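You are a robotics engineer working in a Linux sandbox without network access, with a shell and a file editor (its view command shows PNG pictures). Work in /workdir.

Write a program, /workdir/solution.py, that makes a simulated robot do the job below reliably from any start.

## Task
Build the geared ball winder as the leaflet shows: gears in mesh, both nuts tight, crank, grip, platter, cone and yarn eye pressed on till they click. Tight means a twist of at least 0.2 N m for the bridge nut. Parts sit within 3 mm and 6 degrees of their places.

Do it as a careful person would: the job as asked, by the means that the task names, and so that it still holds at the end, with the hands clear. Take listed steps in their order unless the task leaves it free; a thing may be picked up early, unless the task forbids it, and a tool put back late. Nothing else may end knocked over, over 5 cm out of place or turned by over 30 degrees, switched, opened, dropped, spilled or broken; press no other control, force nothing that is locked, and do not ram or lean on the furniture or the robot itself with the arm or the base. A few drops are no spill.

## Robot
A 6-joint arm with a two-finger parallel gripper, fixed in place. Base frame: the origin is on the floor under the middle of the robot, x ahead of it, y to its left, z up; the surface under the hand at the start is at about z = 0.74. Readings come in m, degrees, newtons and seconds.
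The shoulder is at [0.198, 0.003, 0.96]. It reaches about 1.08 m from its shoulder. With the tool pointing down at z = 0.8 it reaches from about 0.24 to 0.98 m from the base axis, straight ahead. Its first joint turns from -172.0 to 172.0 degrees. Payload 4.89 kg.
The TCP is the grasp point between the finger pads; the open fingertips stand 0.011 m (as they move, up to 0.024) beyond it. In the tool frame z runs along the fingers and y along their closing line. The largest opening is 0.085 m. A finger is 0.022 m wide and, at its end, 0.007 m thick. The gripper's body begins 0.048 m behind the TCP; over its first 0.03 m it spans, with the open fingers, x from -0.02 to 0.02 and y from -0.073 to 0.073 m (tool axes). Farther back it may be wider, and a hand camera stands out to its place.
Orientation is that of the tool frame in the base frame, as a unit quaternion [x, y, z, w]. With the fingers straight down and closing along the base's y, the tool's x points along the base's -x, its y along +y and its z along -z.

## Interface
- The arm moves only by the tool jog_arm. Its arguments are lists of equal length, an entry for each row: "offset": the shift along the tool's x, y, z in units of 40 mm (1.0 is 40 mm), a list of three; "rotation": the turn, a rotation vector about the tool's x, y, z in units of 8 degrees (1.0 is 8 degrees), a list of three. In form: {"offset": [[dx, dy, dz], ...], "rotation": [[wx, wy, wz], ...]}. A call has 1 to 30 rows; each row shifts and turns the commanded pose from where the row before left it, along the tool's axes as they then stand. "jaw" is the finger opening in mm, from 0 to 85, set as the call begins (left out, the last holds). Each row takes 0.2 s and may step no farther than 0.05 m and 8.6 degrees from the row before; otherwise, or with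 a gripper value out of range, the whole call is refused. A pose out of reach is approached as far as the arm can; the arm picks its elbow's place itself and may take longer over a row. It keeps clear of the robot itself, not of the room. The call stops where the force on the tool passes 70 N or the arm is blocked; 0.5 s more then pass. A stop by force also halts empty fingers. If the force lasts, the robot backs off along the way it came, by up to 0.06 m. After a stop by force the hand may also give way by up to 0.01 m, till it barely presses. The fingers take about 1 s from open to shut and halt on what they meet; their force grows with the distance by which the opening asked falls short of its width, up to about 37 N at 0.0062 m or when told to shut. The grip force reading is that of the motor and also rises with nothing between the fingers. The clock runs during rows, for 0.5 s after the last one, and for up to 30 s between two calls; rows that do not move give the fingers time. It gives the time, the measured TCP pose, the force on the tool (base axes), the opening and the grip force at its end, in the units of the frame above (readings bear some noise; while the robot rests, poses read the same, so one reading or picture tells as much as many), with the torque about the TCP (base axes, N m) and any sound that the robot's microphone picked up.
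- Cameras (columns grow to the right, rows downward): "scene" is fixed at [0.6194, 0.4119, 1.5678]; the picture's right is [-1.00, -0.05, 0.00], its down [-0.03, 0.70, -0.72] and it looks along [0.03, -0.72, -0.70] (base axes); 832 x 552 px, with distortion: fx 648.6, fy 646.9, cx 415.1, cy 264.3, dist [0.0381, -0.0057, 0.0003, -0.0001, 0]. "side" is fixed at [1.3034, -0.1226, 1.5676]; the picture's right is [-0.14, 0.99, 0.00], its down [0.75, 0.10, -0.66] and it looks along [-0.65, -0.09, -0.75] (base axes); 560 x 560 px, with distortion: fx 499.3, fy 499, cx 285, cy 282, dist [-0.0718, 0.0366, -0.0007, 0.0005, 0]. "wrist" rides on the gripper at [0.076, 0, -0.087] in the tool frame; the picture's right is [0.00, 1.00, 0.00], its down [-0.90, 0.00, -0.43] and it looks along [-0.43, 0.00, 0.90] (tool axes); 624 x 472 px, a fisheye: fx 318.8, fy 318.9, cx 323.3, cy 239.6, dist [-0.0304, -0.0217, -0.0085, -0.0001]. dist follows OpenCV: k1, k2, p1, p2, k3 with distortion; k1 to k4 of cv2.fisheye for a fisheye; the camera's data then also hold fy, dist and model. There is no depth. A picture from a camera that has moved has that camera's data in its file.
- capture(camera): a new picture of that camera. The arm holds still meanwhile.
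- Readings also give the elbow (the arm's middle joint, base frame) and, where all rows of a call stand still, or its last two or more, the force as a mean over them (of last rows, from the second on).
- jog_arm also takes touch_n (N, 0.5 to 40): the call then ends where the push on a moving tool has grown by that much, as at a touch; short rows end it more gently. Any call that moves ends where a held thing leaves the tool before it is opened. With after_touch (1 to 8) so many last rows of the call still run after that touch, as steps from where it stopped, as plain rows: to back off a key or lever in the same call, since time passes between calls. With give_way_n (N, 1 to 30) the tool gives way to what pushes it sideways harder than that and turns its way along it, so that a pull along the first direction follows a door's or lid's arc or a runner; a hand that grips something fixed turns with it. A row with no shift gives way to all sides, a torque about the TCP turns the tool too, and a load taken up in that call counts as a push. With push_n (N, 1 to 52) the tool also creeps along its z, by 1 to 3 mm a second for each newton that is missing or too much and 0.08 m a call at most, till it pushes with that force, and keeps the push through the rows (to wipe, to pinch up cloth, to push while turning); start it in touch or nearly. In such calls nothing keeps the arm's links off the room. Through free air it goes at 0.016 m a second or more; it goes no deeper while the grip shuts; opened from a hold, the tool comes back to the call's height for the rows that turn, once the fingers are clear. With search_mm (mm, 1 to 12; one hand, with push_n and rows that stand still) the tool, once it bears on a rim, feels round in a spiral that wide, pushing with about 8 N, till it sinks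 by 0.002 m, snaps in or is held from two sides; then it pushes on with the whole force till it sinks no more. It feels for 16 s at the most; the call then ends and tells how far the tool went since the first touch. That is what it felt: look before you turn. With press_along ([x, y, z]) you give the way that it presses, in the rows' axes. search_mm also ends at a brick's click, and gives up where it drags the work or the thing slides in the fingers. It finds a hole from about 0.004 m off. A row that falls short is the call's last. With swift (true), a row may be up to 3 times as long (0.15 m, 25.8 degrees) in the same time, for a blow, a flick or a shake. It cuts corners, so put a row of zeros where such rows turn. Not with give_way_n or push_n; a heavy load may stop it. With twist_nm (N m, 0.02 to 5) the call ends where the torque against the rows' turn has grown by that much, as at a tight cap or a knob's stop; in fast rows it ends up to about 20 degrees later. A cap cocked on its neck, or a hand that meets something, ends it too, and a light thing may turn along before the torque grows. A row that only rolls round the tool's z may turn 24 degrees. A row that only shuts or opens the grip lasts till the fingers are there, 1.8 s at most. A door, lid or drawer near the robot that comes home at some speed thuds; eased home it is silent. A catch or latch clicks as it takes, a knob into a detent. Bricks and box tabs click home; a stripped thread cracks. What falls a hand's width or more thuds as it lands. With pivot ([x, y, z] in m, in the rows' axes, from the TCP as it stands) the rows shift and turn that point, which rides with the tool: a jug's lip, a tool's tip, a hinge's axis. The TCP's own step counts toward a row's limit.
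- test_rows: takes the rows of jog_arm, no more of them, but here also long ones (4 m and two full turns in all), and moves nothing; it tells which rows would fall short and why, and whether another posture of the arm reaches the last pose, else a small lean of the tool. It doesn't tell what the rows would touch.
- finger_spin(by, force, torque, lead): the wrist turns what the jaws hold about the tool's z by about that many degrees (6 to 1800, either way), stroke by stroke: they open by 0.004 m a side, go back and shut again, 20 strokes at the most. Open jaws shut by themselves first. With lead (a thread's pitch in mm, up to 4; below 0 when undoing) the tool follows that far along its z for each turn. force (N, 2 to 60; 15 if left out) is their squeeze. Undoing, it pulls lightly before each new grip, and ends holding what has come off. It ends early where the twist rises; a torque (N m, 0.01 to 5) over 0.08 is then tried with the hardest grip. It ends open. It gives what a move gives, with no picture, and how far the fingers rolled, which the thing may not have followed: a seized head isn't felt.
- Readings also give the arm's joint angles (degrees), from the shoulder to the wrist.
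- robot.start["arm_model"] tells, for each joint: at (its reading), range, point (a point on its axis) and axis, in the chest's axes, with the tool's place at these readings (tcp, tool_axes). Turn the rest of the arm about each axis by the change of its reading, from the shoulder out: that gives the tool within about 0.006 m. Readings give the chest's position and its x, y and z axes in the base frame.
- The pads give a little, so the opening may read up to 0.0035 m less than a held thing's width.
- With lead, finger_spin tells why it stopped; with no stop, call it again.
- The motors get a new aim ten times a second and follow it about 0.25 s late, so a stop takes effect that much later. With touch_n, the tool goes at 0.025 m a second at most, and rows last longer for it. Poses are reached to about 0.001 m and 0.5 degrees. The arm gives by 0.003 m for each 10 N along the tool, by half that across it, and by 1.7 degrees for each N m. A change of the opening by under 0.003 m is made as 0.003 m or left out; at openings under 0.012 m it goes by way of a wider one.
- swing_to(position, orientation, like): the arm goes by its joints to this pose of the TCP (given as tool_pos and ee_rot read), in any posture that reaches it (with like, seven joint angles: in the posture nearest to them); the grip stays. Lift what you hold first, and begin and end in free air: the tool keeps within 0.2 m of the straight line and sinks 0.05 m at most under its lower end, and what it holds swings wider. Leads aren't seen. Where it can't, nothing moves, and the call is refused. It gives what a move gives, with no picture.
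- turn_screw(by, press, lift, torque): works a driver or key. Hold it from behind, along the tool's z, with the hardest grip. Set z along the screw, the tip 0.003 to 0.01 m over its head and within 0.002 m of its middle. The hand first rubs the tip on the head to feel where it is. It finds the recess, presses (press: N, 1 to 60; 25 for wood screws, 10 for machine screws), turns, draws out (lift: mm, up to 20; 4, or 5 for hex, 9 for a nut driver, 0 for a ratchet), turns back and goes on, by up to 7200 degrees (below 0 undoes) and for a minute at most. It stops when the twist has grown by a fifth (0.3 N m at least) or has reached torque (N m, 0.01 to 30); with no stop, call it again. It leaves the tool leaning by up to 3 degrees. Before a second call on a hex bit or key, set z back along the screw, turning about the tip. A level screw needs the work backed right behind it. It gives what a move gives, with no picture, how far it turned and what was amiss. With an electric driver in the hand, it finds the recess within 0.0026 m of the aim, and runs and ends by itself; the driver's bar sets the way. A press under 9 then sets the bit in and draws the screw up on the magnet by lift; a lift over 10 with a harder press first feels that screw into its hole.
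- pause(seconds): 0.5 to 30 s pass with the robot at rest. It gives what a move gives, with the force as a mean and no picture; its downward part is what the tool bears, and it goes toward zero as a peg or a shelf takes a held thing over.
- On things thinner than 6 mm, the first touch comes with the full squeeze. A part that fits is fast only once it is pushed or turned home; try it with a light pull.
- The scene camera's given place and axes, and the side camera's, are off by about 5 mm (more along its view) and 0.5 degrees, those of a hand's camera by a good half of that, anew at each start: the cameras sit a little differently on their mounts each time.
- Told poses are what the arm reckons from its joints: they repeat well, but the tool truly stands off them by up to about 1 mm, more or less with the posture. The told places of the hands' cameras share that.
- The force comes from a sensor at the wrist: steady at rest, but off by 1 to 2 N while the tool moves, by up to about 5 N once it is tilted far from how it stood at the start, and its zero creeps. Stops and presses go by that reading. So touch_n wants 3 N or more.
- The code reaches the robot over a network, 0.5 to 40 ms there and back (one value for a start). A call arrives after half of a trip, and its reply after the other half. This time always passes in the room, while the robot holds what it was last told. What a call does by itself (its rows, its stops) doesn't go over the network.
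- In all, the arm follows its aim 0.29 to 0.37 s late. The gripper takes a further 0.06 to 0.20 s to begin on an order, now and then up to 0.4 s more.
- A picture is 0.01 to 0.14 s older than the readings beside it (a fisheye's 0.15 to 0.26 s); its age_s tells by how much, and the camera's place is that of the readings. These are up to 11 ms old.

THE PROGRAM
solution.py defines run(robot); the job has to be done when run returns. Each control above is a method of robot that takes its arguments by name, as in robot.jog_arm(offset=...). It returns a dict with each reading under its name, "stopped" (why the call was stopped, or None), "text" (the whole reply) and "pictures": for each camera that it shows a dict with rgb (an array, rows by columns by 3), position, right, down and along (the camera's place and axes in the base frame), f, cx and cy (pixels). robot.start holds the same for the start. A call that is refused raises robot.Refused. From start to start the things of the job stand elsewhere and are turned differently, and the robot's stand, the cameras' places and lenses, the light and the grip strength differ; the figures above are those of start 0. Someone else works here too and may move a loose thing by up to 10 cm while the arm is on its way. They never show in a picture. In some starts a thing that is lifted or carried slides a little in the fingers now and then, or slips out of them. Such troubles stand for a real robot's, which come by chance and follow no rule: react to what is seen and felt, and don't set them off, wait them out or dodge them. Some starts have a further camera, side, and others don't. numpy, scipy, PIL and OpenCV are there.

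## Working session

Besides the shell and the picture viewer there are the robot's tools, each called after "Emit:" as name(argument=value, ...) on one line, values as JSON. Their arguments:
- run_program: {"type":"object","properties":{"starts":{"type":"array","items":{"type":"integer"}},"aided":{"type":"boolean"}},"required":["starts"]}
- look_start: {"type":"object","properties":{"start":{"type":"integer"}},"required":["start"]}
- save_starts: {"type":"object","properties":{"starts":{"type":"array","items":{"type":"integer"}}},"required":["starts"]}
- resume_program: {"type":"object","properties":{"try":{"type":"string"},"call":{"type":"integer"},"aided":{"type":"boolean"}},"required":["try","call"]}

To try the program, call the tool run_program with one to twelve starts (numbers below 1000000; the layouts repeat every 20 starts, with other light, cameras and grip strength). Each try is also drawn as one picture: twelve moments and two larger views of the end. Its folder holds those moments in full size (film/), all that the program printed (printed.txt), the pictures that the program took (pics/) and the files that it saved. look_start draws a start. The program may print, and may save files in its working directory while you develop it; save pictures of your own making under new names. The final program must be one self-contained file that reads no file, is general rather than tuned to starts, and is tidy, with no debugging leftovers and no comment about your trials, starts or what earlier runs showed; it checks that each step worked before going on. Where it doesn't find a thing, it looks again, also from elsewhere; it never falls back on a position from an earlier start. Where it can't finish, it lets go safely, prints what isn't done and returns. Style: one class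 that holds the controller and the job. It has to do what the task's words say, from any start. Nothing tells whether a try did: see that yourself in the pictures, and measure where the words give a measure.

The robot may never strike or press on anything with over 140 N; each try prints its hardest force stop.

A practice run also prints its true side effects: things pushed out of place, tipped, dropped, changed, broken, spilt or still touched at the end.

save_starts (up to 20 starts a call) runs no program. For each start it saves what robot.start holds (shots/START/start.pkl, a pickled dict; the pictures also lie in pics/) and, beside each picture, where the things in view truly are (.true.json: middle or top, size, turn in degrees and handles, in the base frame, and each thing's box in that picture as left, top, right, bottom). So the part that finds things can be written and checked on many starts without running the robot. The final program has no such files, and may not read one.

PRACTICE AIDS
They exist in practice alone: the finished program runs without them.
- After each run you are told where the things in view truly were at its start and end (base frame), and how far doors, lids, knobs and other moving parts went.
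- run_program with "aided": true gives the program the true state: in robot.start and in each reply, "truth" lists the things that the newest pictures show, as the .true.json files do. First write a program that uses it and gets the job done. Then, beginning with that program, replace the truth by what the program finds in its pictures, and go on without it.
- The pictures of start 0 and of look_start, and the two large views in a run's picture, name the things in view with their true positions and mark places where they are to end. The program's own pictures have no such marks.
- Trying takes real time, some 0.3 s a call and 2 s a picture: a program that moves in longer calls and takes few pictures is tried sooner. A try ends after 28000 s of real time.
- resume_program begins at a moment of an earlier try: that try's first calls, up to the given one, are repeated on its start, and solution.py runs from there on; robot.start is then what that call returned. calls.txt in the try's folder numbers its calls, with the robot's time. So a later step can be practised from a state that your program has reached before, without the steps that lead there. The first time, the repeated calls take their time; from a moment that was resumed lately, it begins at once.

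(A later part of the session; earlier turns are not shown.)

```bash
cd /workdir && cat src/e_find.py src/f_grasp.py src/g_place.py
```

```text
    # ------------------------------------------------------------ finding the parts

    def floor(self, point):
        """The height of the base, the mat or the table, whichever lies under the point."""
        if np.all(np.abs(carried(inverse(self.base), point)[:2]) < (120, 72)):
            return self.base[2, 3]
        x, y, _ = carried(inverse(self.board), point)
        return self.board[2, 3] + (MAT if abs(x) < 440 and -220 < y < 130 else TABLE)

    def refit(self, views, part, guess, reaches=(6, 4, 3, 2, 2)):
        """Fits a loose part to the views, and takes it as standing level, and on the floor, if it nearly does."""
        pose = fit_pose(views, part.body, guess, (4, 4, 3, 5, 5, 8), reaches=reaches)
        if angle_between(pose[:3, 2], Z) < 4:
            upright = frame(pose[:3, 3], Z, pose[:3, 0])
            upright[:3, 3] += carried(pose, part.body.middle) - carried(upright, part.body.middle)
            pose = fit_pose(views, part.body, upright, (2, 2, 1, 0, 0, 4), reaches=(3, 2))
        lift = lowest(part.body, pose) - self.floor(carried(pose, part.body.middle))
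        if abs(lift) < 1.5:
            pose = fit_pose(views, part.body, shift(z=-lift) @ pose, (1, 1, 0, 0, 0, 2), reaches=(3, 2))
        return pose

    def spot(self, part, views, centre, span):
        """Searches the views for the part within a span of the centre. Returns its agreement and its pose."""
        steps = [np.arange(-extent, extent + 1, 3.0) for extent in span]
        grid = np.dstack([*np.meshgrid(*steps), np.zeros((len(steps[1]), len(steps[0])))])
        grid = carried(self.board, grid + (*carried(inverse(self.board), centre)[:2], MAT + 12))
        others = [other for other in self.parts if other is not part and other.pose is not None]
        seeds = [seed for seed in tint_peaks(views, part, grid, 7) if all(
            piece_distances(other.body, carried(inverse(other.pose), [seed])).min() > 1 for other in others)]
        best = 0.0, None
        for rests in [part.rests] if part.toppled else [part.rests[:1], part.rests[1:]]:
            for seed in seeds[:4]:
                ranked = sorted(views, key=lambda view: -open_sight(view, seed, part.body.radius))
                near = [view for view in ranked[:3] if view is ranked[0] or open_sight(view, seed) > 0.3]
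                for guess in tint_matches(near[0], part, rests, seed, self.floor(seed), 1 + min(4, len(rests))):
                    pose = self.refit(near, part, guess)
                    lift = lowest(part.body, pose) - self.floor(carried(pose, part.body.middle))
                    best = max(best, (agreement(near, part, pose) * (-10 < lift < 12), pose), key=lambda item: item[0])
                if best[0] > 0.75:
                    break
            if best[0] > SEEN:
                break
        return best

    def views_of(self, targets, distance, slant=15.0):
        """A picture of each target that the camera can be brought to, from the board's front if possible."""
        views = []
        for target in targets:
            front = wrapped(heading(-self.board[:3, 1]) - heading(-target))
            for side, lean in (front, slant), (0, slant), (0, 40), (-90, slant), (90, slant):
                goal = self.viewpoint(target, distance, side, lean)
                if self.reachable(goal) and self.clearance(self.movers(goal)) >= 15:
                    self.travel(goal, jaw=85)
                    views.append(self.look())
                    break
        return views

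    def survey(self, parts):
        """Looks over the board and the table about it, and notes where the parts lie."""
        places = [(-130, -130), (-330, -130), (-340, 50), (-130, 40), (110, -130), (150, 40), (330, 50), (360, 190),
                  (500, 170), (500, 20), (490, -130), (320, -130)]
        views = self.views_of(carried(self.board, [(x, y, MAT) for x, y in places]), 250)
        for part in parts:
            part.pose = None
        for part in sorted(parts, key=lambda part: -part.body.radius):
            score, pose = 0.0, None
            if part.name == "pillar":
                stand = self.board @ shift(*PILLAR_STAND)
                near = sorted(views, key=lambda view: -open_sight(view, stand[:3, 3]))[:3]
                pose = fit_pose(near, part.body, stand, (2, 2, 1, 0, 0, 0))
                score = edge_support(near, part.body, pose)
            if score < SEEN:
                score, pose = self.spot(part, views, carried(self.board, (0, -10, 0)), (640, 320))
            part.pose = pose if score > SEEN - 0.1 else None

    def close_views(self, point, radius):
        """Two close pictures of a place, from different sides."""
        views, sides = [], []
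        for distance, slant, side in itertools.product((175, 225), (25, 40, 10), (-45, 45, 0, -90, 90, -135, 135)):
            goal = self.viewpoint(point, distance + radius / 2, side, slant)
            if (all(abs(wrapped(side - other)) > 60 for other in sides) and self.reachable(goal)
                    and self.clearance(self.movers(goal)) >= 15):
                self.travel(goal, jaw=85)
                views.append(self.look())
                sides.append(side)
                if len(views) == 2:
                    break
        return views

    def confirm(self, part, views):
        """Renews the pose of a loose part from close views, also if it has been moved. Tells whether they show it."""
        if not views:
            return False
        pose = self.refit(views, part, part.pose)
        score = agreement(views, part, pose)
        if score < 0.7 or part.toppled:
            score, pose = max((score, pose), self.spot(part, views, carried(pose, part.body.middle), (130, 130)),
                              key=lambda item: item[0])
        if score > SEEN:
            part.pose = pose
        return score > SEEN

    def locate(self, part):
        """Makes sure where a loose part lies: close to where it last was, then about there, then all over the board."""
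        if part.pose is not None:
            last = carried(part.pose, part.body.middle)
            last[2] += self.floor(last) - lowest(part.body, part.pose)
            if self.confirm(part, self.close_views(last, part.body.radius)):
                return
            around_it = [last + 70 * level(angle) for angle in range(0, 360, 120)]
            score, pose = self.spot(part, self.views_of(around_it, 240), last, (200, 200))
            part.pose = pose if score > SEEN - 0.1 else None
            if part.pose is not None and self.confirm(part, self.close_views(pose[:3, 3], part.body.radius)):
                return
        self.survey([part])
        if part.pose is None or not self.confirm(part, self.close_views(part.pose[:3, 3], part.body.radius)):
            raise RuntimeError(f"the {part.name} was not found")

    # ------------------------------------------------------------ taking parts

    def room_for_hand(self, tool, part):
        """The widest opening, with some to spare, at which the hand fits about the part at this pose, or None."""
        for spare in 16, 11, 7:
            opening = min(85, part.width + spare)
            hands = (hand_solid(opening), shift(z=3) @ tool), (hand_solid(part.width), shift(z=2) @ tool)
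            if self.clearance(hands, [part], 4.0) > 3:
                return opening if self.reachable(tool) and self.reachable(shift(z=45) @ tool) else None
        return None

    @staticmethod
    def handy(tool):
        """How far the wrist stands from the middle of its range at this pose."""
        return abs(wrapped(heading(tool[:3, 0]) - heading(-tool[:3, 3])))

    def handiest_seat(self, part, grasp):
        """Of the turns of the part's seat that come to the same, the handiest with room for the hand, or None."""
        seat = self.seat_of(part)
        turns = [seat @ turn(Z, angle) for angle in np.arange(0, 360, part.period or 15)]
        turns.sort(key=lambda pose: self.handy(pose @ grasp))
        return next((pose for pose in turns if self.room_for_hand(pose @ grasp, part)), None)

    def top_grasp(self, part):
        """A grasp of the upright part, in its frame, with room where it stands and at its seat, and the opening."""
        for lean in (0,) if part.joint == "thread" else (0, 15, -15, 30, -30):
            for tips in part.tips:
                pads = [frame(tips + 11 * np.sin(np.radians(abs(lean))) * Z * (part.name != "bridge"), -Z, level(angle))
                        for angle in part.headings]
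                grasps = [pad @ turn(Y, lean) @ shift(z=-tip_reach(part.width)) for pad in pads]
                options = []
                for grasp in sorted(grasps, key=lambda grasp: self.handy(part.pose @ grasp)):
                    opening = self.room_for_hand(part.pose @ grasp, part)
                    if opening and self.handiest_seat(part, grasp) is not None:
                        options.append((grasp, opening))
                        if opening > part.width + 12:
                            break
                if options:
                    return max(options, key=lambda option: option[1])
        return None

    def close_on(self, part, grasp, opening):
        """Checks that the part is still there, and closes the fingers on it with a grasp given in its frame."""
        back = shift(z=-38)
        part.doubtful = True
        self.travel(part.pose @ grasp @ back, jaw=opening)
        view = self.look()
        lean = 1.5 * (angle_between(part.pose[:3, 2], Z) > 1)
        pose = fit_pose([view], part.body, part.pose, (2, 2, 0.3, lean, lean, 4), reaches=(8, 6, 4, 3, 2, 2))
        if edge_support([view], part.body, pose) < SEEN - 0.1 or length(difference(part.pose, pose)[:3]) > 8:
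            raise RuntimeError(f"the {part.name} is not where it was")
        part.pose = pose
        goal = pose @ grasp
        self.move(goal @ back)
        if self.move(goal, 4, touch_n=7) and length(difference(self.tool, goal)[:3]) > 2.5:
            self.move(goal @ back)
            raise RuntimeError(f"the fingers met something on their way to the {part.name}")
        self.wait(7, jaw=0)
        if not part.width - 5 < self.gap < part.width + 4:
            self.set_jaw(opening)
            self.move(goal @ back)
            raise RuntimeError(f"the {part.name} was not caught well")
        self.held, self.in_hand = part, inverse(self.tool) @ pose
        self.in_hand[1, 3] = inverse(grasp)[1, 3]

    def take(self, part, grasp, opening):
        """Picks the part up and lifts it clear."""
        self.close_on(part, grasp, opening)
        start = self.aim
        lifts = [shift(z=height) @ start for height in (20, 30, 45, 60)]
        lift = next((up for up in lifts if self.clearance(self.movers(up)[1:], far=6.0) > 5), lifts[-1])
        if self.move(lift, 5, touch_n=8) and self.holding():
            self.move(start, 5, touch_n=8)
            self.let_go()
            raise RuntimeError(f"the {part.name} does not come away")
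        self.check_hand(self.look())

    def holding(self):
        return self.held is not None and self.gap > self.held.width - 6

    def check_grip(self):
        if not self.holding():
            raise RuntimeError(f"the {self.held.name} slipped out of the fingers")

    def check_hand(self, view):
        """Renews how the held part sits in the fingers, and raises if it has left them."""
        self.check_grip()
        part, pads = self.held, self.tool @ shift(z=tip_reach(self.gap) - 8)
        pose = fit_pose([view], part.body, self.tool @ self.in_hand, (1, 0.3, 0.3, 0.5, 1, 2), pads)
        self.in_hand = inverse(self.tool) @ pose
        view.covers.append((part.body, pose))

    def let_go(self):
        part = self.held
        part.pose, self.held = self.tool @ self.in_hand, None
        self.set_jaw(self.room_for_hand(self.tool, part) or part.width + 7)
        self.move(self.aim @ shift(z=-40), 10)

    # ------------------------------------------------------------ putting parts on the winder

    def guides(self, part):
        """The fitted parts on whose exact pose the part's seat depends."""
        names = {"small gear": ["large gear"], "middle gear": ["large gear", "small gear"], "grip": ["crank"],
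                 "eye": ["pillar"]}
        return [self.named[name] for name in names.get(part.name, [])]

    def seat_of(self, part):
        """Where the part is to end, as the base and the parts on it stand now."""
        seat, guides = self.base @ part.seat, self.guides(part)
        if part.name.endswith("gear") and guides:
            teeth = [wrapped(heading((inverse(self.base @ gear.seat) @ gear.pose)[:3, 0]) / gear.period, 1.0)
                     for gear in guides]
            ahead = teeth[0] + np.mean(wrapped(np.subtract(teeth, teeth[0]), 1.0))
            return seat @ turn(Z, ahead * part.period * (1 if part.name == "small gear" else -1))
        for guide in guides:
            standing = frame(guide.pose[:3, 3], guide.pose[:3, 2], (guide.pose if guide.period else seat)[:3, 0])
            seat[:2, 3] = (standing @ inverse(guide.seat) @ part.seat)[:2, 3]
        return seat

    def among_placed(self, view, but=None):
        """The view, with all that is on the winder noted as things that can hide others."""
        covers = [(part.body, part.pose) for part in self.parts if part.placed and part is not but]
        return Record(**{**vars(view), "covers": view.covers + covers})

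    def align(self, view):
        """Fits the base anew to this view, and with it all that is built on it."""
        view = self.among_placed(view)
        base = fit_pose([view], self.base_body, self.base, (1, 1, 0.1, 0, 0, 0.2), reaches=(5, 3, 2, 2))
        edge_support([view], self.base_body, base)
        for part in self.parts:
            if part.placed:
                part.pose = base @ inverse(self.base) @ part.pose
        self.base = base

    def hover(self):
        """Brings the held part over its seat, and lines it up by a picture that shows both. Returns the seat."""
        part = self.held
        for attempt in range(4):
            grasp = inverse(self.in_hand)
            seat = self.handiest_seat(part, grasp)
            if seat is None:
                raise RuntimeError(f"there is no room for the hand at the place of the {part.name}")
            goal = shift(z=part.lead + 5) @ seat @ grasp
            error = difference(self.tool, goal)
            if attempt and length(error[:3]) < 2 and length(error[3:]) < 3:
                self.move(goal)
                return seat
            self.travel(goal)
            view = self.look()
            self.check_hand(view)
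            self.align(view)
            for guide in self.guides(part):
                spread = (0.2, 0.2, 0.1, 0, 0, 2) if guide.period else (0.2, 0.2, 0.1, 0.4, 0.4, 0)
                guide.pose = fit_pose([self.among_placed(view, guide)], guide.body, guide.pose, spread, guide.pose)
        raise RuntimeError(f"the {part.name} could not be lined up with its place")

    def over(self, seat):
        """How high the held part stands over the seat."""
        return (self.tool @ self.in_hand)[2, 3] - seat[2, 3]

    def push(self, force, rows=7, **options):
        """Presses straight down with this force."""
        self.wait(rows, push_n=force, press_along=(-self.aim[2, :3]).tolist(), **options)

    def lower(self, seat):
        """Lowers the held part till it touches. Tells whether it went as far as it goes without force."""
        self.move(shift(z=-self.over(seat) - 2) @ self.aim, 2.5, touch_n=6)
        self.check_grip()
        return self.over(seat) < SLACK[self.held.joint]

    def insert(self, seat):
        """Slides the held part down to its seat, feeling for the hole at a rim and for the gaps between teeth."""
        part = self.held
        for twist in 3, -6, 9, -12, 16:
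            if self.lower(seat):
                return
            if part.name == "middle gear" and 8 < self.over(seat) < 15:
                pose = self.tool @ self.in_hand
                raised = shift(z=2) @ self.tool
                self.jog([raised, pose @ turn(Z, twist) @ inverse(pose) @ raised])
            elif abs(twist) < 9:
                self.push(9, search_mm=3)
                self.move(self.tool)
        if self.over(seat) > part.lead - 5:
            raise RuntimeError(f"the {part.name} did not go onto its place")

    def press_till_click(self, part, forces):
        """Presses down harder and harder till the part clicks, or till the tool has sunk more than the part can."""
        clicks, top = self.clicks, self.tool[2, 3]
        for force in forces:
            self.push(force)
            if self.clicks > clicks or top - self.tool[2, 3] > 4.5:
                break
        self.move(self.tool)
        part.fast = self.clicks > clicks

    def press_from_above(self, part):
        """Presses a part home that sits on its place, with the tips of the shut fingers."""
        top = carried(part.pose, (0, 0, part.body.corners[:, 2].max()))
        poses = [frame(top + (tip_reach(0) + 8) * Z, -Z, level(angle)) for angle in range(0, 360, 30)]
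        poses = [pose for pose in poses if self.reachable(pose)
                 and self.clearance([(hand_solid(0), shift(z=-14) @ pose)], [part]) > 3]
        if not poses:
            raise RuntimeError(f"there is no room to press on the {part.name}")
        above = min(poses, key=self.handy)
        self.travel(shift(z=25) @ above)
        self.set_jaw(0)
        self.move(above)
        if self.move(shift(z=-18) @ above, 2, touch_n=5):
            self.press_till_click(part, (15, 25, 34, 42))
        self.move(shift(z=25) @ above)
        self.set_jaw(part.width + 16)

    def screw_down(self, seat):
        """Spins the held nut down its stud till it is tight."""
        nut = self.held
        self.push(5, 4)
        while not nut.fast and self.over(seat) > -2:
            turns = np.clip(self.over(seat) + 2.5, 1, 5)
            self.call(self.robot.finger_spin, by=round(360 * turns), force=20, torque=0.35, lead=1.0)
            self.lose_aim()
            nut.fast = "torque asked" in str(self.reply["stopped"])
            if self.reply["stopped"]:
                break

    def on_seat(self, part, slack):
        """Whether the part is noted as sitting on its seat, at most the slack over it."""
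        seat = self.seat_of(part)
        step = difference(seat, part.pose)
        turned = angle_between(part.pose[:3, 2], Z) if part.joint == "thread" else turned_from(part, part.pose, seat)
        return length(step[:2]) < 2.5 and step[2] < slack and turned < 5

    def check_seat(self, part):
        """Renews from a picture how a part sits that has been let go at its place."""
        view = self.look()
        self.align(view)
        view = self.among_placed(view)
        seat = self.seat_of(part)
        resting = frame(seat[:3, 3], Z, part.pose[:3, 0])
        guesses = [shift(z=height) @ resting for height in np.arange(0, part.lead + 2, 4)]
        poses = [fit_pose([view], part.body, guess, (0.3, 0.3, 2, 0.7, 0.7, 5), guess) for guess in guesses]
        supports = [edge_support([view], part.body, pose) for pose in poses]
        best = 0 if supports[0] > max(supports) - 0.1 else np.argmax(supports)
        part.pose, part.doubtful = poses[best], supports[best] < SEEN - 0.1
```

```bash
cd /workdir && cat src/h_turn.py src/i_job.py src/z_run.py; echo ------; cat t_dev.py x4.py build.sh ev.sh lg.sh
```

```text
    # ------------------------------------------------------------ standing toppled parts up

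    def side_grasps(self, part, leans):
        """Grasps across the handle of a toppled part, in its frame, that lean toward its top end; firmest first."""
        handle, grasps = part.pose @ part.handle, []
        ways = [heading(handle[:3, 2])] if handle[2, 2] > -0.97 else range(0, 360, 45)
        floor = self.floor(handle[:3, 3]) + 1.3
        for way, lean, side in itertools.product(ways, leans, (0, 180)):
            pad = frame(handle[:3, 3], -Z, level(way)) @ turn(Y, -lean) @ turn(Z, side)
            for offset in np.arange(-7.5, 7.6, 1.5):
                tool = pad @ shift(offset, 0, -tip_reach(part.width))
                deepest = min(10.0, (lowest(hand_solid(part.width), tool) - floor) / -pad[2, 2])
                for depth in np.arange(deepest, 2.7, -3):
                    cost = abs(offset) + 25 / depth + 0.15 * abs(lean - leans[0])
                    grasps.append((cost, inverse(part.pose) @ tool @ shift(z=depth)))
        return [grasp for _, grasp in sorted(grasps, key=lambda item: item[0])]

    def free_places(self, part):
        """Places on the mat that are well clear of other things, the nearest first."""
        places = carried(self.board, [(x, y, MAT) for x in range(-280, 321, 40) for y in (-160, -120, -60, 0)])
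        others = [(self.base_body, self.base)] + [(other.body, other.pose) for other in self.parts
                                                  if other is not part and other.pose is not None]
        for body, pose in others:
            places = places[piece_distances(body, carried(inverse(pose), places)).min(axis=1) > part.body.radius + 30]
        return sorted(places, key=lambda place: length(place - part.pose[:3, 3]))

    def setting_down(self, part, grasp, rest, places):
        """A pose on one of the places, turned as the rest, in which the part can be let go from this grasp."""
        rest = shift(*-carried(rest, part.body.middle) * (1, 1, 0) - lowest(part.body, rest) * Z) @ rest
        if lowest(hand_solid(part.width), rest @ grasp) < 1.5:
            return None
        for place in places[:8]:
            poses = [shift(*place) @ turn(Z, angle) @ rest for angle in range(0, 360, 30)]
            for pose in sorted(poses, key=lambda pose: self.handy(pose @ grasp))[:7]:
                if (self.room_for_hand(pose @ grasp, part) or 0) > part.width + 12:
                    return pose
        return None

    def righting(self, part):
        """A grasp, its opening and the pose to set the part down in, which bring it upright or a quarter turn nearer."""
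        tilt, places = angle_between(part.pose[:3, 2], Z), self.free_places(part)
        grasps = self.side_grasps(part, (45, 50, 40, 55, 35, 60, 30))
        for slack in 0, 7, 14:
            for grasp in grasps:
                closing = grasp[:3, 1] * np.sign(np.cross(Z, (part.pose @ grasp)[:3, 1]) @ -part.pose[:3, 2] or 1)
                rest = turn(closing, slack) if tilt < 135 else part.pose @ turn(closing, 90 + slack - tilt)
                if lowest(hand_solid(part.width), rest @ grasp) - lowest(part.body, rest) < 1.5:
                    continue
                opening = self.room_for_hand(part.pose @ grasp, part)
                goal = opening and self.setting_down(part, grasp, rest, places)
                if opening and goal is not None:
                    return grasp, opening, goal
        return None

    def freeing(self, part):
        """A grasp, its opening and a pose to lay the part down in, away from where it is hard to get at."""
        places = [place for place in self.free_places(part) if length(place - part.pose[:3, 3]) > 60]
        for grasp in self.side_grasps(part, (0, 15, -15, 30, -30, -45)):
            opening = self.room_for_hand(part.pose @ grasp, part)
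            goal = opening and self.setting_down(part, grasp, part.pose, places)
            if opening and goal is not None:
                return grasp, opening, goal
        return None

    def set_down(self, goal):
        """Sets the held part down on the mat in the given pose."""
        self.travel(shift(z=12) @ goal @ inverse(self.in_hand))
        self.check_hand(self.look())
        self.move(shift(z=6) @ goal @ inverse(self.in_hand))
        self.move(shift(z=-9) @ self.aim, 1.5, touch_n=3)
        self.let_go()

    def put_aside(self):
        """Sets the held part down on a free place of the mat as it is, or else on whatever is under it."""
        part = self.held
        part.pose = self.tool @ self.in_hand
        goal = self.setting_down(part, inverse(self.in_hand), part.pose, self.free_places(part))
        if goal is not None:
            return self.set_down(goal)
        self.move(shift(z=self.board[2, 3] + TABLE - lowest(part.body, part.pose)) @ self.aim, 5, touch_n=4)
        self.let_go()

    # ------------------------------------------------------------ the job

    def pick_up(self, part):
        """Takes an upright part from above; stands a toppled one up, or moves one that is hard to get at."""
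        upright = angle_between(part.pose[:3, 2], Z) < 25
        plan = self.top_grasp(part) if upright else None
        if plan:
            return self.take(part, *plan)
        plan = (not upright and self.righting(part)) or self.freeing(part)
        if not plan:
            part.doubtful = True
            raise RuntimeError(f"there is no room to take the {part.name}")
        self.take(part, *plan[:2])
        self.set_down(plan[2])

    def put_on(self, part):
        """Puts the held part on its seat, makes it fast and lets it go."""
        seat = self.hover()
        self.insert(seat)
        if part.joint == "press":
            self.press_till_click(part, (12, 19, 25, 31, 38))
        elif part.joint == "thread":
            self.screw_down(seat)
        self.let_go()
        self.check_seat(part)

    def make_fast(self, part):
        """Presses or screws home a part that sits loose on its seat."""
        if part.joint == "press":
            self.press_from_above(part)
        else:
            plan = self.top_grasp(part)
            if not plan:
                raise RuntimeError(f"there is no room to turn the {part.name}")
            self.close_on(part, *plan)
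            self.screw_down(self.seat_of(part))
            self.let_go()
        self.check_seat(part)

    def recover(self):
        """After a setback: notes where a lost part fell, and raises the hand clear."""
        self.wait(2)
        if self.held and not self.holding():
            part, pose, self.held = self.held, self.tool @ self.in_hand, None
            part.pose = shift(z=self.floor(pose[:3, 3]) - lowest(part.body, pose)) @ pose
            part.toppled = part.doubtful = True
        rises = [shift(z=height) @ self.aim for height in range(0, 100, 10)]
        self.move(next((up for up in rises if self.clearance(self.movers(up)) > 12), rises[-1]), 10)

    def fit_part(self, part):
        """Works on one part till it is seen to sit on its seat and is fast there."""
        trouble, misses = "it would not stay on its place", 0
        for _ in range(24):
            try:
                if self.held and misses > 1:
                    misses = 0
                    self.put_aside()
                elif self.held:
                    misses += 1
                    self.put_on(part)
                elif part.pose is None or part.doubtful or part.toppled:
                    self.locate(part)
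                    part.doubtful = part.toppled = False
                elif part.fast and self.on_seat(part, SLACK["loose"]):
                    part.placed = True
                    return
                elif self.on_seat(part, SLACK[part.joint]):
                    self.make_fast(part)
                else:
                    part.fast, misses = part.joint == "loose", 0
                    self.pick_up(part)
            except RuntimeError as setback:
                trouble = setback
                self.recover()
        raise RuntimeError(f"the {part.name} is not fitted: {trouble}")

    def withdraw(self):
        """Lets go of whatever is held, and lifts the open hand well clear."""
        for _ in range(3):
            try:
                self.recover()
                if self.held:
                    self.put_aside()
                self.move(shift(z=max(0, self.board[2, 3] + 200 - self.aim[2, 3])) @ self.aim, jaw=85)
                return
            except RuntimeError as setback:
                print(f"The hand is not clear yet: {setback}.")

    def build(self):
        try:
            self.calibrate()
            self.survey(self.parts)
            for part in self.parts:
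                self.fit_part(part)
            print("The winder is built.")
        except RuntimeError as trouble:
            print(f"Stopped, as {trouble}. Not fitted: {', '.join(p.name for p in self.parts if not p.placed)}.")
        self.withdraw()


def run(robot):
    WinderBuilder(robot).build()
------

import pickle,time,traceback,json,os,functools
np.set_printoptions(precision=2,suppress=True,linewidth=200)
LOG=open('log.txt','w',buffering=1)
def log(*a): print(*a,file=LOG)
NAMES={'gear bridge':'bridge','bridge spacer':'spacer','bridge nut':'nut','guide pillar':'pillar','winder crank':'crank','crank grip':'grip','cone platter':'platter','winding cone':'cone','yarn eye':'eye'}
class Proxy:
    def __init__(s,r): s.r=r; s.start=r.start; s.Refused=r.Refused; s.n=0; s.b=None; s.truth={}; s.verbose=False
    def __getattr__(s,k):
        def f(**a):
            t0=time.time(); o=getattr(s.r,k)(**a); s.n+=1
            if 'truth' in o: s.truth=o['truth']
            if k=='capture': log(f'  #{s.n} capture'); return o
            opts={x:(np.round(y,2).tolist() if isinstance(y,list) else y) for x,y in a.items() if x not in('offset','rotation')}
            p=np.multiply(o['tool_pos'],1000)
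            if s.b is not None and s.b.base is not None: p=carried(inverse(s.b.base),p)
            extra={x:y for x,y in o.items() if not x.startswith('stopped') and x not in('stopped','text','clock','tool_pos','ee_rot','contact_force','torque','finger_gap','finger_force','joint angles','elbow','chest position','chest axes','pictures','truth','mean force',"joints allow a turn about the tool's z of")}
            log(f"  #{s.n} t{o['clock']:.0f} {k[:6]}{len(a.get('offset',[]))} {opts or ''} p{p.round(1)} F{np.round(o.get('mean force',o['contact_force']),1)} g{o['finger_gap']*1000:.1f}",(o['stopped'] or '')[:150].replace('the force on the tool changed by as much as was asked; the commanded pose now lies on the row','TOUCH'),extra or '',f'{time.time()-t0:.0f}s' if time.time()-t0>3 else '')
            return o
        return f
def rel(b,pose):
    q=inverse(b.base)@pose; return f'{q[:3,3].round(2)} tilt{angle_between(q[:3,2],Z):.1f} yaw{heading(q[:3,0]):.1f}'
def true_of(b,part,pose=None):
    pose=part.pose if pose is None else pose
    ts=[t for t in b.robot.truth if NAMES.get(t['name'],t['name'])==part.name and 'centre' in t]
    if not ts or pose is None: return ''
    c=carried(pose,part.body.middle); t=min(ts,key=lambda t:length(np.multiply(t['centre'],1000)-c))
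    return f"TRUE-belief {(np.multiply(t['centre'],1000)-c).round(1)} tilt{t.get('tilt')} yaw{wrapped(t.get('yaw',0)+135):.0f} z{t.get('foot_top_z')}"
_agree=agreement
def traced(name,after=None):
    f=getattr(WinderBuilder,name)
    @functools.wraps(f)
    def g(self,*a,**k):
        t=time.time(); log(f'> {name}',*[x.name for x in a if isinstance(x,Record) and hasattr(x,'name')])
        try: r=f(self,*a,**k)
        except Exception as e: log(f'< {name} RAISED {e!r}',SUP) if not hasattr(e,'told') else 0; e.told=1; SUP.clear(); raise
        log(f'< {name} {time.time()-t:.0f}s',after(self,r,*a) if after else '',f'sup {" ".join(SUP)}' if SUP else ''); SUP.clear(); return r
    setattr(WinderBuilder,name,g)
def hand_note(b,r,view):
    p=b.held; v=Record(**{**vars(view),'covers':view.covers[:1]}); q=b.in_hand
    return f'in_hand {q[:3,3].round(2)} axis{q[:3,2].round(3)} x{heading(q[:3,0]):.1f} agree {agreement([v],p,b.tool@q):.2f} {true_of(b,p,b.tool@q)}'
TRACE=dict(calibrate=lambda b,r:f'{b.base[:3,3]} {heading(b.base[:3,0]):.2f} {difference(np.eye(4),b.mount)}',
 survey=lambda b,r,parts:''.join(f'\n   {p.name} '+(rel(b,p.pose)+' '+true_of(b,p) if p.pose is not None else 'NONE') for p in parts),
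 spot=lambda b,r,p,*a:f'{r[0]:.2f} '+(rel(b,r[1]) if r[1] is not None else ''),
 confirm=lambda b,r,p,v:f'{r} {agreement(v,p,p.pose) if v else 0:.2f} {rel(b,p.pose)} {true_of(b,p)}',
 locate=None,take=None,check_hand=hand_note,align=lambda b,r,v:f'{b.base[:3,3]} {heading(b.base[:3,0]):.2f}',hover=None,let_go=None,top_grasp=lambda b,r,*a:r and r[1],
 insert=lambda b,r,seat,*a:f'over {b.over(seat):.1f} {rel(b,b.tool@b.in_hand)}',press_till_click=lambda b,r,p,f:f'{p.fast}',press_from_above=None,put_aside=None,
 check_seat=lambda b,r,p,*a:f'doubt {p.doubtful} off {difference(b.seat_of(p),p.pose)[:3].round(1)} turned {turned_from(p,p.pose,b.seat_of(p)):.1f} {rel(b,p.pose)} {true_of(b,p)}',recover=None,close_on=None,
 fit_part=lambda b,r,p:save(b,p.name) or '',
 righting=lambda b,r,p:r and f'{r[1]} leans {angle_between((p.pose@r[0])[:3,2],-Z):.0f} {angle_between((r[2]@r[0])[:3,2],-Z):.0f} {rel(b,r[2])}',freeing=lambda b,r,p:r and rel(b,r[2]))
for k,v in TRACE.items(): traced(k,v)
_jog=WinderBuilder.jog; AIM=open('aim.txt','w',buffering=1)
def jog(self,poses,**o):
    a,k=self.aim,self.aim_readings; r=_jog(self,poses,**o)
    if not r and 'push_n' not in o: print(self.robot.n,k,round(length((poses[-1]-a)[:3,3]),1),*self.tool[:3,3].round(0),*(self.tool-poses[-1])[:3,3].round(2),*(self.aim-poses[-1])[:3,3].round(2),round(length(self.force),1),round(length(difference(self.tool,poses[-1])[3:]),2),file=AIM)
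    return r
WinderBuilder.jog=jog
_es=edge_support; SUP=[]
def edge_support(*a,**k):
    import sys
    r=_es(*a,**k); c=sys._getframe(1).f_code.co_name
    if c not in('agreement','<lambda>'): SUP.append(f'{r:.2f}')
    return r
def save(b,tag):
    st={k:v for k,v in vars(b).items() if k not in('robot','reply','base_body','room','named')}
    st['parts']=[{k:v for k,v in vars(p).items() if k in('pose','placed','toppled','doubtful','fast')} for p in b.parts]; st['held']=None if b.held is None else [p is b.held for p in b.parts].index(True)
    pickle.dump(st,open(f'ck_{b.robot.n}.pkl','wb')); log(f'== checkpoint {b.robot.n} {tag}')
def builder(robot):
    px=Proxy(robot)
    if robot.start.get('clock',0)>0:
        cfg=open('/workdir/resume.txt').read().split(); st=pickle.load(open(f'/workdir/runs/{cfg[0]}/ck_{cfg[1]}.pkl','rb'))
        s0=pickle.load(open('/workdir/shots/0/start.pkl','rb')); px.start=s0; b=WinderBuilder(px); px.n=int(cfg[-1])
        parts,held=st.pop('parts'),st.pop('held'); vars(b).update(st)
        for p,d in zip(b.parts,parts): vars(p).update(d)
        b.held=None if held is None else b.parts[held]; px.b=b; b.read(robot.start)
        if len(cfg)>2: b.lose_aim()
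        return b,True
    b=WinderBuilder(px); px.b=b; return b,False
def run(robot):
    b,resumed=builder(robot)
    try:
        if not resumed:
            b.calibrate(); b.survey(b.parts); save(b,'survey')
        for p in b.parts:
            if not p.placed: b.fit_part(p)
        print('built')
    except Exception: log(traceback.format_exc()); print(traceback.format_exc()[-100:])
    b.withdraw()
#!/bin/bash
# build.sh [experiment file] : concatenates src/*.py (+ t_dev.py + experiment) into solution.py
cd /workdir; cat src/[a-y]_*.py > core.py
if [ -n "$1" ]; then cat core.py t_dev.py $1 > solution.py; else cat core.py src/z_run.py > solution.py; fi
python3 -c "import ast;ast.parse(open('/workdir/solution.py').read())"
#!/bin/bash
# unusual events of runs
for r in "$@"; do echo "=== $r"; grep -e RAISED -e search_mm -e 'left the tool' -e press_from -e put_aside -e freeing -e 'doubt True' -e 'click [0-9]*s False' -e heard -e Traceback runs/$r/log.txt | grep -v "'heard': 'snap'" | sed "s/'press_along': [^]]*]//" | cut -c1-${W:-190} | head -${N:-12}; done
#!/bin/bash
grep -v -e '^> ' -e '< align' -e 'capture' -e '^  #[0-9]* t[0-9]* jog_ar[0-9]*  p.*  $' -e "jog_ar[0-9]* {'jaw': [0-9.]*} p.*  $" -e '< take [0-9]' -e '< hover [0-9]' -e '< let_go [0-9]' -e '< locate [0-9]' /workdir/runs/$1/log.txt | sed "s/stopped in row \([0-9]*\): TOUCH.*got/TOUCH\1/" | cut -c1-${2:-200}
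```

```bash
cd /workdir && cat dev.py ov.py d5.py d6.py pic.py; ls runs
```

```text
import sys,pickle,json,time
sys.path.insert(0,'/workdir')
exec(open('/workdir/core.py').read())
from scipy.spatial import cKDTree
np.set_printoptions(precision=2,suppress=True,linewidth=170)
def crop(view,Xc,half,N=400,draw=(),gain=1.4):
    Xc=np.asarray(Xc,float); F=frame(view.pose[:3,3],Xc-view.pose[:3,3],view.pose[:3,0]); D=length(Xc-view.pose[:3,3])
    g=np.linspace(-half,half,N); gx,gy=np.meshgrid(g,g)
    m=project(view,carried(F,np.dstack([gx,gy,gx*0+D]))).astype(np.float32)
    im=cv2.remap(view.rgb[:,:,::-1].copy(),m,None,cv2.INTER_CUBIC)
    im=(255*(im.clip(0,255)/255.)**(1/gain)).astype(np.uint8)
    for body,pose in draw:
        pts,_,con=visible_edges(body,carried(inverse(pose),view.pose[:3,3]),1500)
        q=carried(inverse(F)@pose,pts); q=(q[:,:2]/q[:,2:]*D+half)/(2*half)*(N-1)
        for (x,y),c in zip(q,con): cv2.circle(im,(int(x*16),int(y*16)),14,(255,0,255) if c else (255,255,0),-1,cv2.LINE_AA,4)
    return im
def grid(ims,n):
    ims=list(ims)
    while len(ims)%n: ims.append(ims[0]*0)
    return np.vstack([np.hstack(ims[i:i+n]) for i in range(0,len(ims),n)])
def shape_fit(make,par,free,views,pose,spread,cam=False,its=(5,4,3,2,2,2)):
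    """dev: fits pose, shape numbers and (cam) the camera's mount"""
    par=dict(par); mount=np.eye(4); raw=[v.pose.copy() for v in views]
    for reach in its:
        body=make(**par); moved=[]
        for k in free:
            b=make(**{**par,k:par[k]+0.1}); moved.append((b,cKDTree(np.c_[b.points,3*abs(b.tangents)])))
        own=cKDTree(body.points); rows=[]
        for v,r in zip(views,raw):
            v.pose=r@mount; m=match_edges(v,body,pose,reach,900)
            if not m: continue
            f=lambda s: inverse(nudged(v.pose,s[6:]))@shift(*pose[:3,3]+s[:3])@turn(s[3:6])@shift(*-pose[:3,3])@pose
            e,J=edge_rows(v,m,f,12); tg=body.tangents[own.query(m.points)[1]]
            for b,t in moved:
                d=b.points[t.query(np.c_[m.points,3*abs(tg)])[1]]-m.points; d-=tg*np.sum(d*tg,1,keepdims=True); d[np.linalg.norm(d,axis=1)>0.25]=0
                J=np.c_[J,np.sum((project(v,carried(pose,m.points+d))-project(v,carried(pose,m.points)))*m.across,1)/0.1]
            rows.append((e,J,m.weight))
        s=robust_step(rows,reach/4,np.zeros(12+len(free)),np.r_[np.add(spread,1e-4),[3,3,3,.5,.5,.5] if cam else [1e-4]*6,[.5]*len(free)])
        pose=shift(*pose[:3,3]+s[:3])@turn(s[3:6])@shift(*-pose[:3,3])@pose; mount=nudged(mount,s[6:12])
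        for k,d in zip(free,s[12:]): par[k]=round(float(par[k]+d),2)
    for v,r in zip(views,raw): v.pose=r@mount
    return pose,par,mount
def unpack(d):
    return Record(rgb=d['rgb'].astype(np.float32),pose=d['pose'],told=d['told'],focal=d['focal'],centre=d['centre'],dist=d['dist'],fisheye=d['fisheye'],covers=[(hand_solid(85,False),d['tool'])],hand=hand_solid(85,False))
NAMES={'gear bridge':'bridge','bridge spacer':'spacer','bridge nut':'nut','guide pillar':'pillar','winder crank':'crank','crank grip':'grip','cone platter':'platter','winding cone':'cone','yarn eye':'eye'}
import glob
def dataset():
    out={}
    for f in sorted(glob.glob('/workdir/runs/00[89]_start*/survey.pkl')):
        n=int(f.split('start')[1].split('/')[0]); d=pickle.load(open(f,'rb'))
        tr=d.get('truth') or json.load(open(f'/workdir/shots/{n%20}/pics/000_scene.true.json'))['things']
        out[n]=Record(base=d['base'],cal=[unpack(v) for v in d['cal']],survey=[unpack(v) for v in d['survey']],
            truth=[Record(name=NAMES.get(t['name'],t['name']),centre=np.array(t['centre'])*1000,yaw=t.get('yaw'),tilt=t.get('tilt')) for t in tr if 'centre' in t])
    return out
def best_view(views,X):
    return min(views,key=lambda v:angle_between(X-v.pose[:3,3],carried(v.pose,(0,-30,250))-v.pose[:3,3]))
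import re,os,pic
from PIL import Image
def load_view(f,mount,gap=85):
    d=json.load(open(f[:-4]+'.json')); d['rgb']=np.asarray(Image.open(f).convert('RGB')); v=make_view(d); v.told=v.pose; v.pose=v.told@mount
    v.tool=v.told@inverse(CAMERA@turn(Z,90)); v.covers=[(hand_solid(gap,False),v.tool)]; return v
def layout_truth(n):
    out={}
    for f in glob.glob(f'/workdir/shots/{n%20}/pics/*.true.json'):
        for t in json.load(open(f))['things']:
            if 'centre' in t: out[t['name'],tuple(t['centre'])]=Record(name=NAMES.get(t['name'],t['name']),centre=np.array(t['centre'])*1000,yaw=t.get('yaw'),tilt=t.get('tilt'))
    return list(out.values())
def dataset2(pattern='0*'):
    out={}
    for run in sorted(glob.glob(f'/workdir/runs/{pattern}')):
        if not os.path.exists(run+'/log.txt'): continue
        L=open(run+'/log.txt').read(); m=re.search(r'== checkpoint (\d+) survey',L); n=int(run.split('start')[1])
        if not m: continue
        st=pickle.load(open(f'{run}/ck_{m[1]}.pkl','rb')); F=pic.files(os.path.basename(run))
        caps=[int(x) for x in re.findall(r'#(\d+) capture',L[L.index('> survey'):m.start()])]
        out[n]=Record(base=st['base'],files=[F[c] for c in caps],mount=st['mount'],truth=layout_truth(n))
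    return out
def all_sets(which=None):
    D={n:d for n,d in dataset().items() if len(d.survey)>=9}; D.update(dataset2())
    for n in sorted(D):
        if which and n not in which: continue
        d=D[n]
        if hasattr(d,'files'): d.survey=[load_view(f,d.mount) for f in d.files]
        mat=np.log([60,75,55])
        for v in d.survey: mat=tint_picture(v,mat); v.mat=mat
        yield n,d
        d.survey=None
def offline(d):
    b=WinderBuilder(Record(start=pickle.load(open('/workdir/shots/0/start.pkl','rb')))); b.base=b.board=d.base; b.views_of=lambda *a,**k:d.survey
    return b
"""ov.py run ck part x y z tilt? : overlay helper"""
exec(open('/workdir/dev.py').read())
def ck(run,n=None):
    fs=sorted(glob.glob(f'/workdir/runs/{run}/ck_*.pkl'),key=lambda f:int(f.split('ck_')[1][:-4])); f=fs[-1] if n is None else [f for f in fs if int(f.split('ck_')[1][:-4])<=n][-1]
    st=pickle.load(open(f,'rb')); b=WinderBuilder(Record(start=pickle.load(open('/workdir/shots/0/start.pkl','rb'))))
    for p,d in zip(b.parts,st.pop('parts')): vars(p).update(d)
    st.pop('held'); vars(b).update(st); return b
def cap(run,n,b,gap=85):
    v=load_view(pic.files(run)[n],b.mount,gap); tint_picture(v,b.mat_colour); return v
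exec(open('/workdir/dev.py').read())
import pickle
s0=pickle.load(open('/workdir/shots/0/start.pkl','rb'))
b=WinderBuilder(Record(start=s0))
st=pickle.load(open('/workdir/runs/016_start1/ck_394.pkl','rb'))
b.base=b.board=st['base']
old=['large gear','small gear','middle gear','platter','bridge','cone','crank','eye','grip','nut','nut','spacer','spacer','pillar']
for p in b.parts:
    i=old.index(p.name); old[i]=None; vars(p).update(st['parts'][i])
for p in b.parts:
  for rest in p.rests[1:]:
    pose=turn(Z,30)@rest; p.pose=b.base@shift(280,-120,MAT-lowest(p.body,pose))@pose
    t=time.time(); r=b.righting(p); print(p.name,round(angle_between(rest[:3,2],Z)),f'{time.time()-t:.1f}s', r and np.r_[r[1],angle_between((p.pose@r[0])[:3,2],-Z),angle_between((r[2]@r[0])[:3,2],-Z),angle_between(r[2][:3,2],Z), carried(inverse(r[0]),p.handle[:3,3])-(0,0,tip_reach(p.width))].round(1))
  p.pose=None
# tints and supports at the true poses
exec(open('/workdir/dev.py').read())
out=[]
for n,d in all_sets():
    b=offline(d)
    for t in d.truth:
        if t.name not in b.named: continue
        p=b.named[t.name]; near=sorted(d.survey,key=lambda v:-open_sight(v,t.centre,p.body.radius))[:3]; near=[v for v in near if v is near[0] or open_sight(v,t.centre)>0.3]
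        best=(0,None)
        for rest in p.rests:
            if abs(angle_between(rest[:3,2],Z)-t.tilt)>22: continue
            for a in (np.arange(0,max(p.period,1),4) if p.period<40 and t.tilt<20 else [t.yaw,t.yaw+180] if t.tilt<20 else range(0,360,20)):
                g=turn(Z,a)@rest; g=shift(*t.centre-carried(g,p.body.middle))@g
                g=fit_pose(near[:1],p.body,g,(1,1,1,4,4,8),reaches=(5,3)); best=max(best,(edge_support(near,p.body,g),g),key=lambda x:x[0])
        if best[1] is None: continue
        g=fit_pose(near,p.body,best[1],(1,1,1,4,4,4)); px=[]
        for v in near:
            patch=patch_around(v,carried(g,p.body.middle),p.body.radius); m=cv2.erode(silhouette(v,p.body,g,patch),np.ones((3,3),np.uint8))>0
            m&=in_picture(v,patch.pixels)&(silhouette(v,*v.covers[0],patch)==0); px.append(np.c_[sample(v.tints,patch.pixels)[m],sample(v.rgb,patch.pixels)[m]])
        out.append(dict(n=n,name=t.name,pose=g,sup=edge_support(near,p.body,g),agree=agreement(near,p,g),px=px,mat=near[0].mat))
    print(n,np.exp(near[0].mat).round(),' '.join(f"{o['name'][:4]} {o['sup']:.2f}/{o['agree']/o['sup']:.1f}" for o in out if o['n']==n and (o['agree']<0.62)),flush=True)
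pickle.dump(out,open('v/true_fits.pkl','wb'))
"""pic.py run n1 n2 ... : wrist pictures after those calls (by order of captures in log) side by side"""
import sys,re,glob,cv2,numpy as np
def files(run):
    caps=[int(m) for m in re.findall(r'#(\d+) capture',open(f'/workdir/runs/{run}/log.txt').read())]
    f=sorted(glob.glob(f'/workdir/runs/{run}/pics/*.png'),key=lambda x:int(x.split('/')[-1].split('_')[0]))
    f=[x for x in f if not x.split('/')[-1].startswith('000')]
    return dict(zip(caps,f[-len(caps):]))
if __name__=='__main__':
    F=files(sys.argv[1]); ims=[cv2.resize(cv2.imread(F[int(n)]),(624,472)) for n in sys.argv[2:]]
    ims=[(255*(i/255.)**.8).astype(np.uint8) for i in ims]
    while len(ims)%2: ims.append(ims[0]*0)
    cv2.imwrite('/workdir/v/a.png',np.vstack([np.hstack(ims[i:i+2]) for i in range(0,len(ims),2)]))
002_start1
003_start0
004_start15
005_start15
006_start0
006_start10
006_start3
006_start8
007_start0
007_start10
007_start11
007_start17
007_start18
007_start19
007_start3
007_start5
007_start7
007_start8
008_start3
009_start0
009_start10
009_start14
009_start17
009_start19
009_start25
009_start29
009_start36
009_start47
009_start51
009_start58
009_start8
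010_start1
011_start1
012_start1
013_start1
014_start1
015_start1
016_start1
017_start1
017_start2
017_start4
017_start6
018_start0
018_start10
018_start11
018_start3
018_start5
018_start8
019_start3
```

```bash
cd /workdir && cat x5.py; cat runs/019_start3/printed.txt | cut -c1-330 | head -30
```

```text
def run(robot):
    b,resumed=builder(robot)
    b.base=b.board=shift(537,-318,768.8)@turn(Z,-135)
    rng=np.random.default_rng(0); t=time.time(); out=[]
    for k in range(400):
        p=carried(b.base,(rng.uniform(-420,520),rng.uniform(-215,130),rng.uniform(0,80)))
        goal=frame(p,-Z,level(rng.uniform(0,360)))@turn(Y,rng.choice([0,30,45,60])*rng.choice([-1,1]))
        j=b.posture(goal)
        if j is None: continue
        route=b.route(goal,1000)
        if not route: continue
        rows=route[::-1][::len(route)//12+1][::-1]
        steps=np.array([difference(a,c) for a,c in zip([b.aim]+rows,rows)])
        try: r=robot.test_rows(offset=(steps[:,:3]/40).tolist(),rotation=(steps[:,3:]/8).tolist())
        except robot.Refused as e: log('REFUSED',e); continue
        if len(out)<1: log(r)
        out.append((goal,j,r['text'],len(rows),b.reachable(goal)))
        log(len(rows),goal[:3,3].round(),round(angle_between(goal[:3,2],-Z)),j.round(),b.reachable(goal),{k:v for k,v in r.items() if k not in('text',)})
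    log(time.time()-t); pickle.dump(out,open('probe.pkl','wb'))
```

```bash
cd /workdir && head -2 runs/019_start3/log.txt | cut -c1-500; grep "fall short" runs/019_start3/log.txt | cut -c1-420 | head -14; grep -n "out of reach" runs/018_start3/log.txt | head -2 | cut -c1-400
```

```text
{'stopped': None, 'text': 'every row is in reach', 'every row is in reach': '', 'pictures': {}}
10 [ 324. -358.  772.] 0 [-71.  19.   0. 133. 152.  90. 103.] True {'stopped': None, 'every row is in reach': '', 'pictures': {}}
12 [ 140. -412.  837.] 60 [-122.   22.   -0.  122.   94.   51.   27.] True {'stopped': None, 'would fall short': "row 9, 10, 11, 12 (row 9: the arm would meet the robot's body; short by 0.034 m and 17.0 degrees; no clear posture reaches the last pose from here; it does with the tool turned by [3.0, -15.0, 0.0] degrees about the base axes)", 'pictures': {}}
9 [ 670. -367.  847.] 60 [-25.  49.  -0.  85. 137. 150. -93.] True {'stopped': None, 'would fall short': "row 8, 9 (row 8: the arm would meet the robot's body; short by 0.059 m and 0.0 degrees; no clear posture reaches the last pose from here; it does with the tool turned by [-3.0, -7.0, 13.0] degrees about the base axes)", 'pictures': {}}
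12 [ 319. -421.  780.] 60 [ -57.   54.    0.  135.  241.  126. -155.] True {'stopped': None, 'would fall short': "row 12 (row 12: the arm would meet the robot's body; short by 0.009 m and 0.0 degrees; no clear posture reaches the last pose from here; it does with the tool turned by [-15.0, 3.0, 0.0] degrees about the base axes)", 'pictures': {}}
10 [  82. -542.  847.] 30 [-115.   18.    0.  128.  154.   61.  106.] True {'stopped': None, 'would fall short': "row 8, 9, 10 (row 8: the arm would meet the robot's body; short by 0.005 m and 3.0 degrees; no clear posture reaches the last pose from here; it does with the tool turned by [0.0, 14.0, -5.0] degrees about the base axes)", 'pictures': {}}
9 [ 220. -372.  797.] 60 [-116.   23.    0.  136.  115.   44. -143.] True {'stopped': None, 'would fall short': "row 6, 7, 8, 9 (row 6: the arm would meet the robot's body; short by 0.011 m and 3.0 degrees; no clear posture reaches the last pose from here; it does with the tool turned by [-4.0, 30.0, 0.0] degrees about the base axes)", 'pictures': {}}
10 [ 168. -597.  831.] 45 [-109.   32.   -0.  105.  119.   48. -116.] True {'stopped': None, 'would fall short': "row 8, 9, 10 (row 8: the arm would meet the robot's body; short by 0.054 m and 0.0 degrees; another posture of the arm reaches the last pose)", 'pictures': {}}
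11 [ 483. -505.  782.] 60 [-44.  52.   0.  98. 163. 149.  75.] True {'stopped': None, 'would fall short': "row 8, 9, 10, 11 (row 8: the arm would meet the robot's body; short by 0.003 m and 5.0 degrees; another posture of the arm reaches the last pose)", 'pictures': {}}
11 [ 109. -478.  770.] 45 [-115.   45.   -0.  149.  232.   63.  -31.] True {'stopped': None, 'would fall short': "row 7, 8, 9, 10, 11 (row 7: the arm would meet the robot's body; short by 0.043 m and 9.0 degrees; no clear posture reaches the last pose from here; it does with the tool turned by [8.0, 10.0, -7.0] degrees about the base axes)", 'pictures': {}}
11 [  54. -531.  831.] 45 [-124.   25.    0.  116.  118.   50. -123.] True {'stopped': None, 'would fall short': "row 7, 8, 9, 10, 11 (row 7: the arm would meet the robot's body; short by 0.01 m and 1.0 degrees; no clear posture reaches the last pose from here; it does with the tool turned by [-5.0, -30.0, 0.0] degrees about the base axes)", 'pictures': {}}
9 [ 200. -411.  823.] 60 [-123.   30.    0.  158.  191.   30.  -86.] True {'stopped': None, 'would fall short': "row 5, 6, 7, 8, 9 (row 5: the arm would meet the robot's body; short by 0.008 m and 2.0 degrees; no clear posture reaches the last pose from here; it does with the tool turned by [4.0, 23.0, -18.0] degrees about the base axes)", 'pictures': {}}
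12 [ 224. -461.  775.] 60 [ -69.   55.    0.  135.  241.  128. -153.] True {'stopped': None, 'would fall short': "row 12 (row 12: the arm would meet the robot's body; short by 0.035 m and 0.0 degrees; no clear posture reaches the last pose from here; it does with the tool turned by [-8.0, 9.0, -9.0] degrees about the base axes)", 'pictures': {}}
10 [ 109. -515.  776.] 30 [-114.   26.   -0.  124.  143.   61.   75.] True {'stopped': None, 'would fall short': "row 9, 10 (row 9: the arm would meet the robot's body; short by 0.012 m and 0.0 degrees; no clear posture reaches the last pose from here; it does with the tool turned by [3.0, 15.0, 0.0] degrees about the base axes)", 'pictures': {}}
9 [ 621. -267.  848.] 60 [-18.  41.   0. 102. 145. 150. -92.] True {'stopped': None, 'would fall short': "row 8, 9 (row 8: the arm would meet the robot's body; short by 0.048 m and 0.0 degrees; no clear posture reaches the last pose from here; it does with the tool turned by [-2.0, -7.0, 13.0] degrees about the base axes)", 'pictures': {}}
10 [  38. -552.  825.] 45 [-126.   25.    0.  127.  151.   45.   89.] True {'stopped': None, 'would fall short': "row 7, 8, 9, 10 (row 7: the arm would meet the robot's body; short by 0.046 m and 21.0 degrees; no clear posture reaches the last pose from here; it does with the tool turned by [17.0, -12.0, 21.0] degrees about the base axes)", 'pictures': {}}
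751:  #373 t880 jog_ar7 {'jaw': 42} p[ 438.9 -115.    58.4] F[ 0.1 -0.2  0. ] g41.9  {'out of reach, approached as far as the arm can': "row 6 (row 6: the arm would meet the robot's body; short by 0.01 m and 7.0 degrees)"} 
754:  #376 t882 jog_ar1  p[ 438.9 -115.3   57.3] F[-0.5 -0.4 -0.3] g41.9  {'out of reach, approached as far as the arm can': "row 1 (row 1: the arm would meet the robot's body; short by 0.008 m and 4.0 degrees)"} 
```

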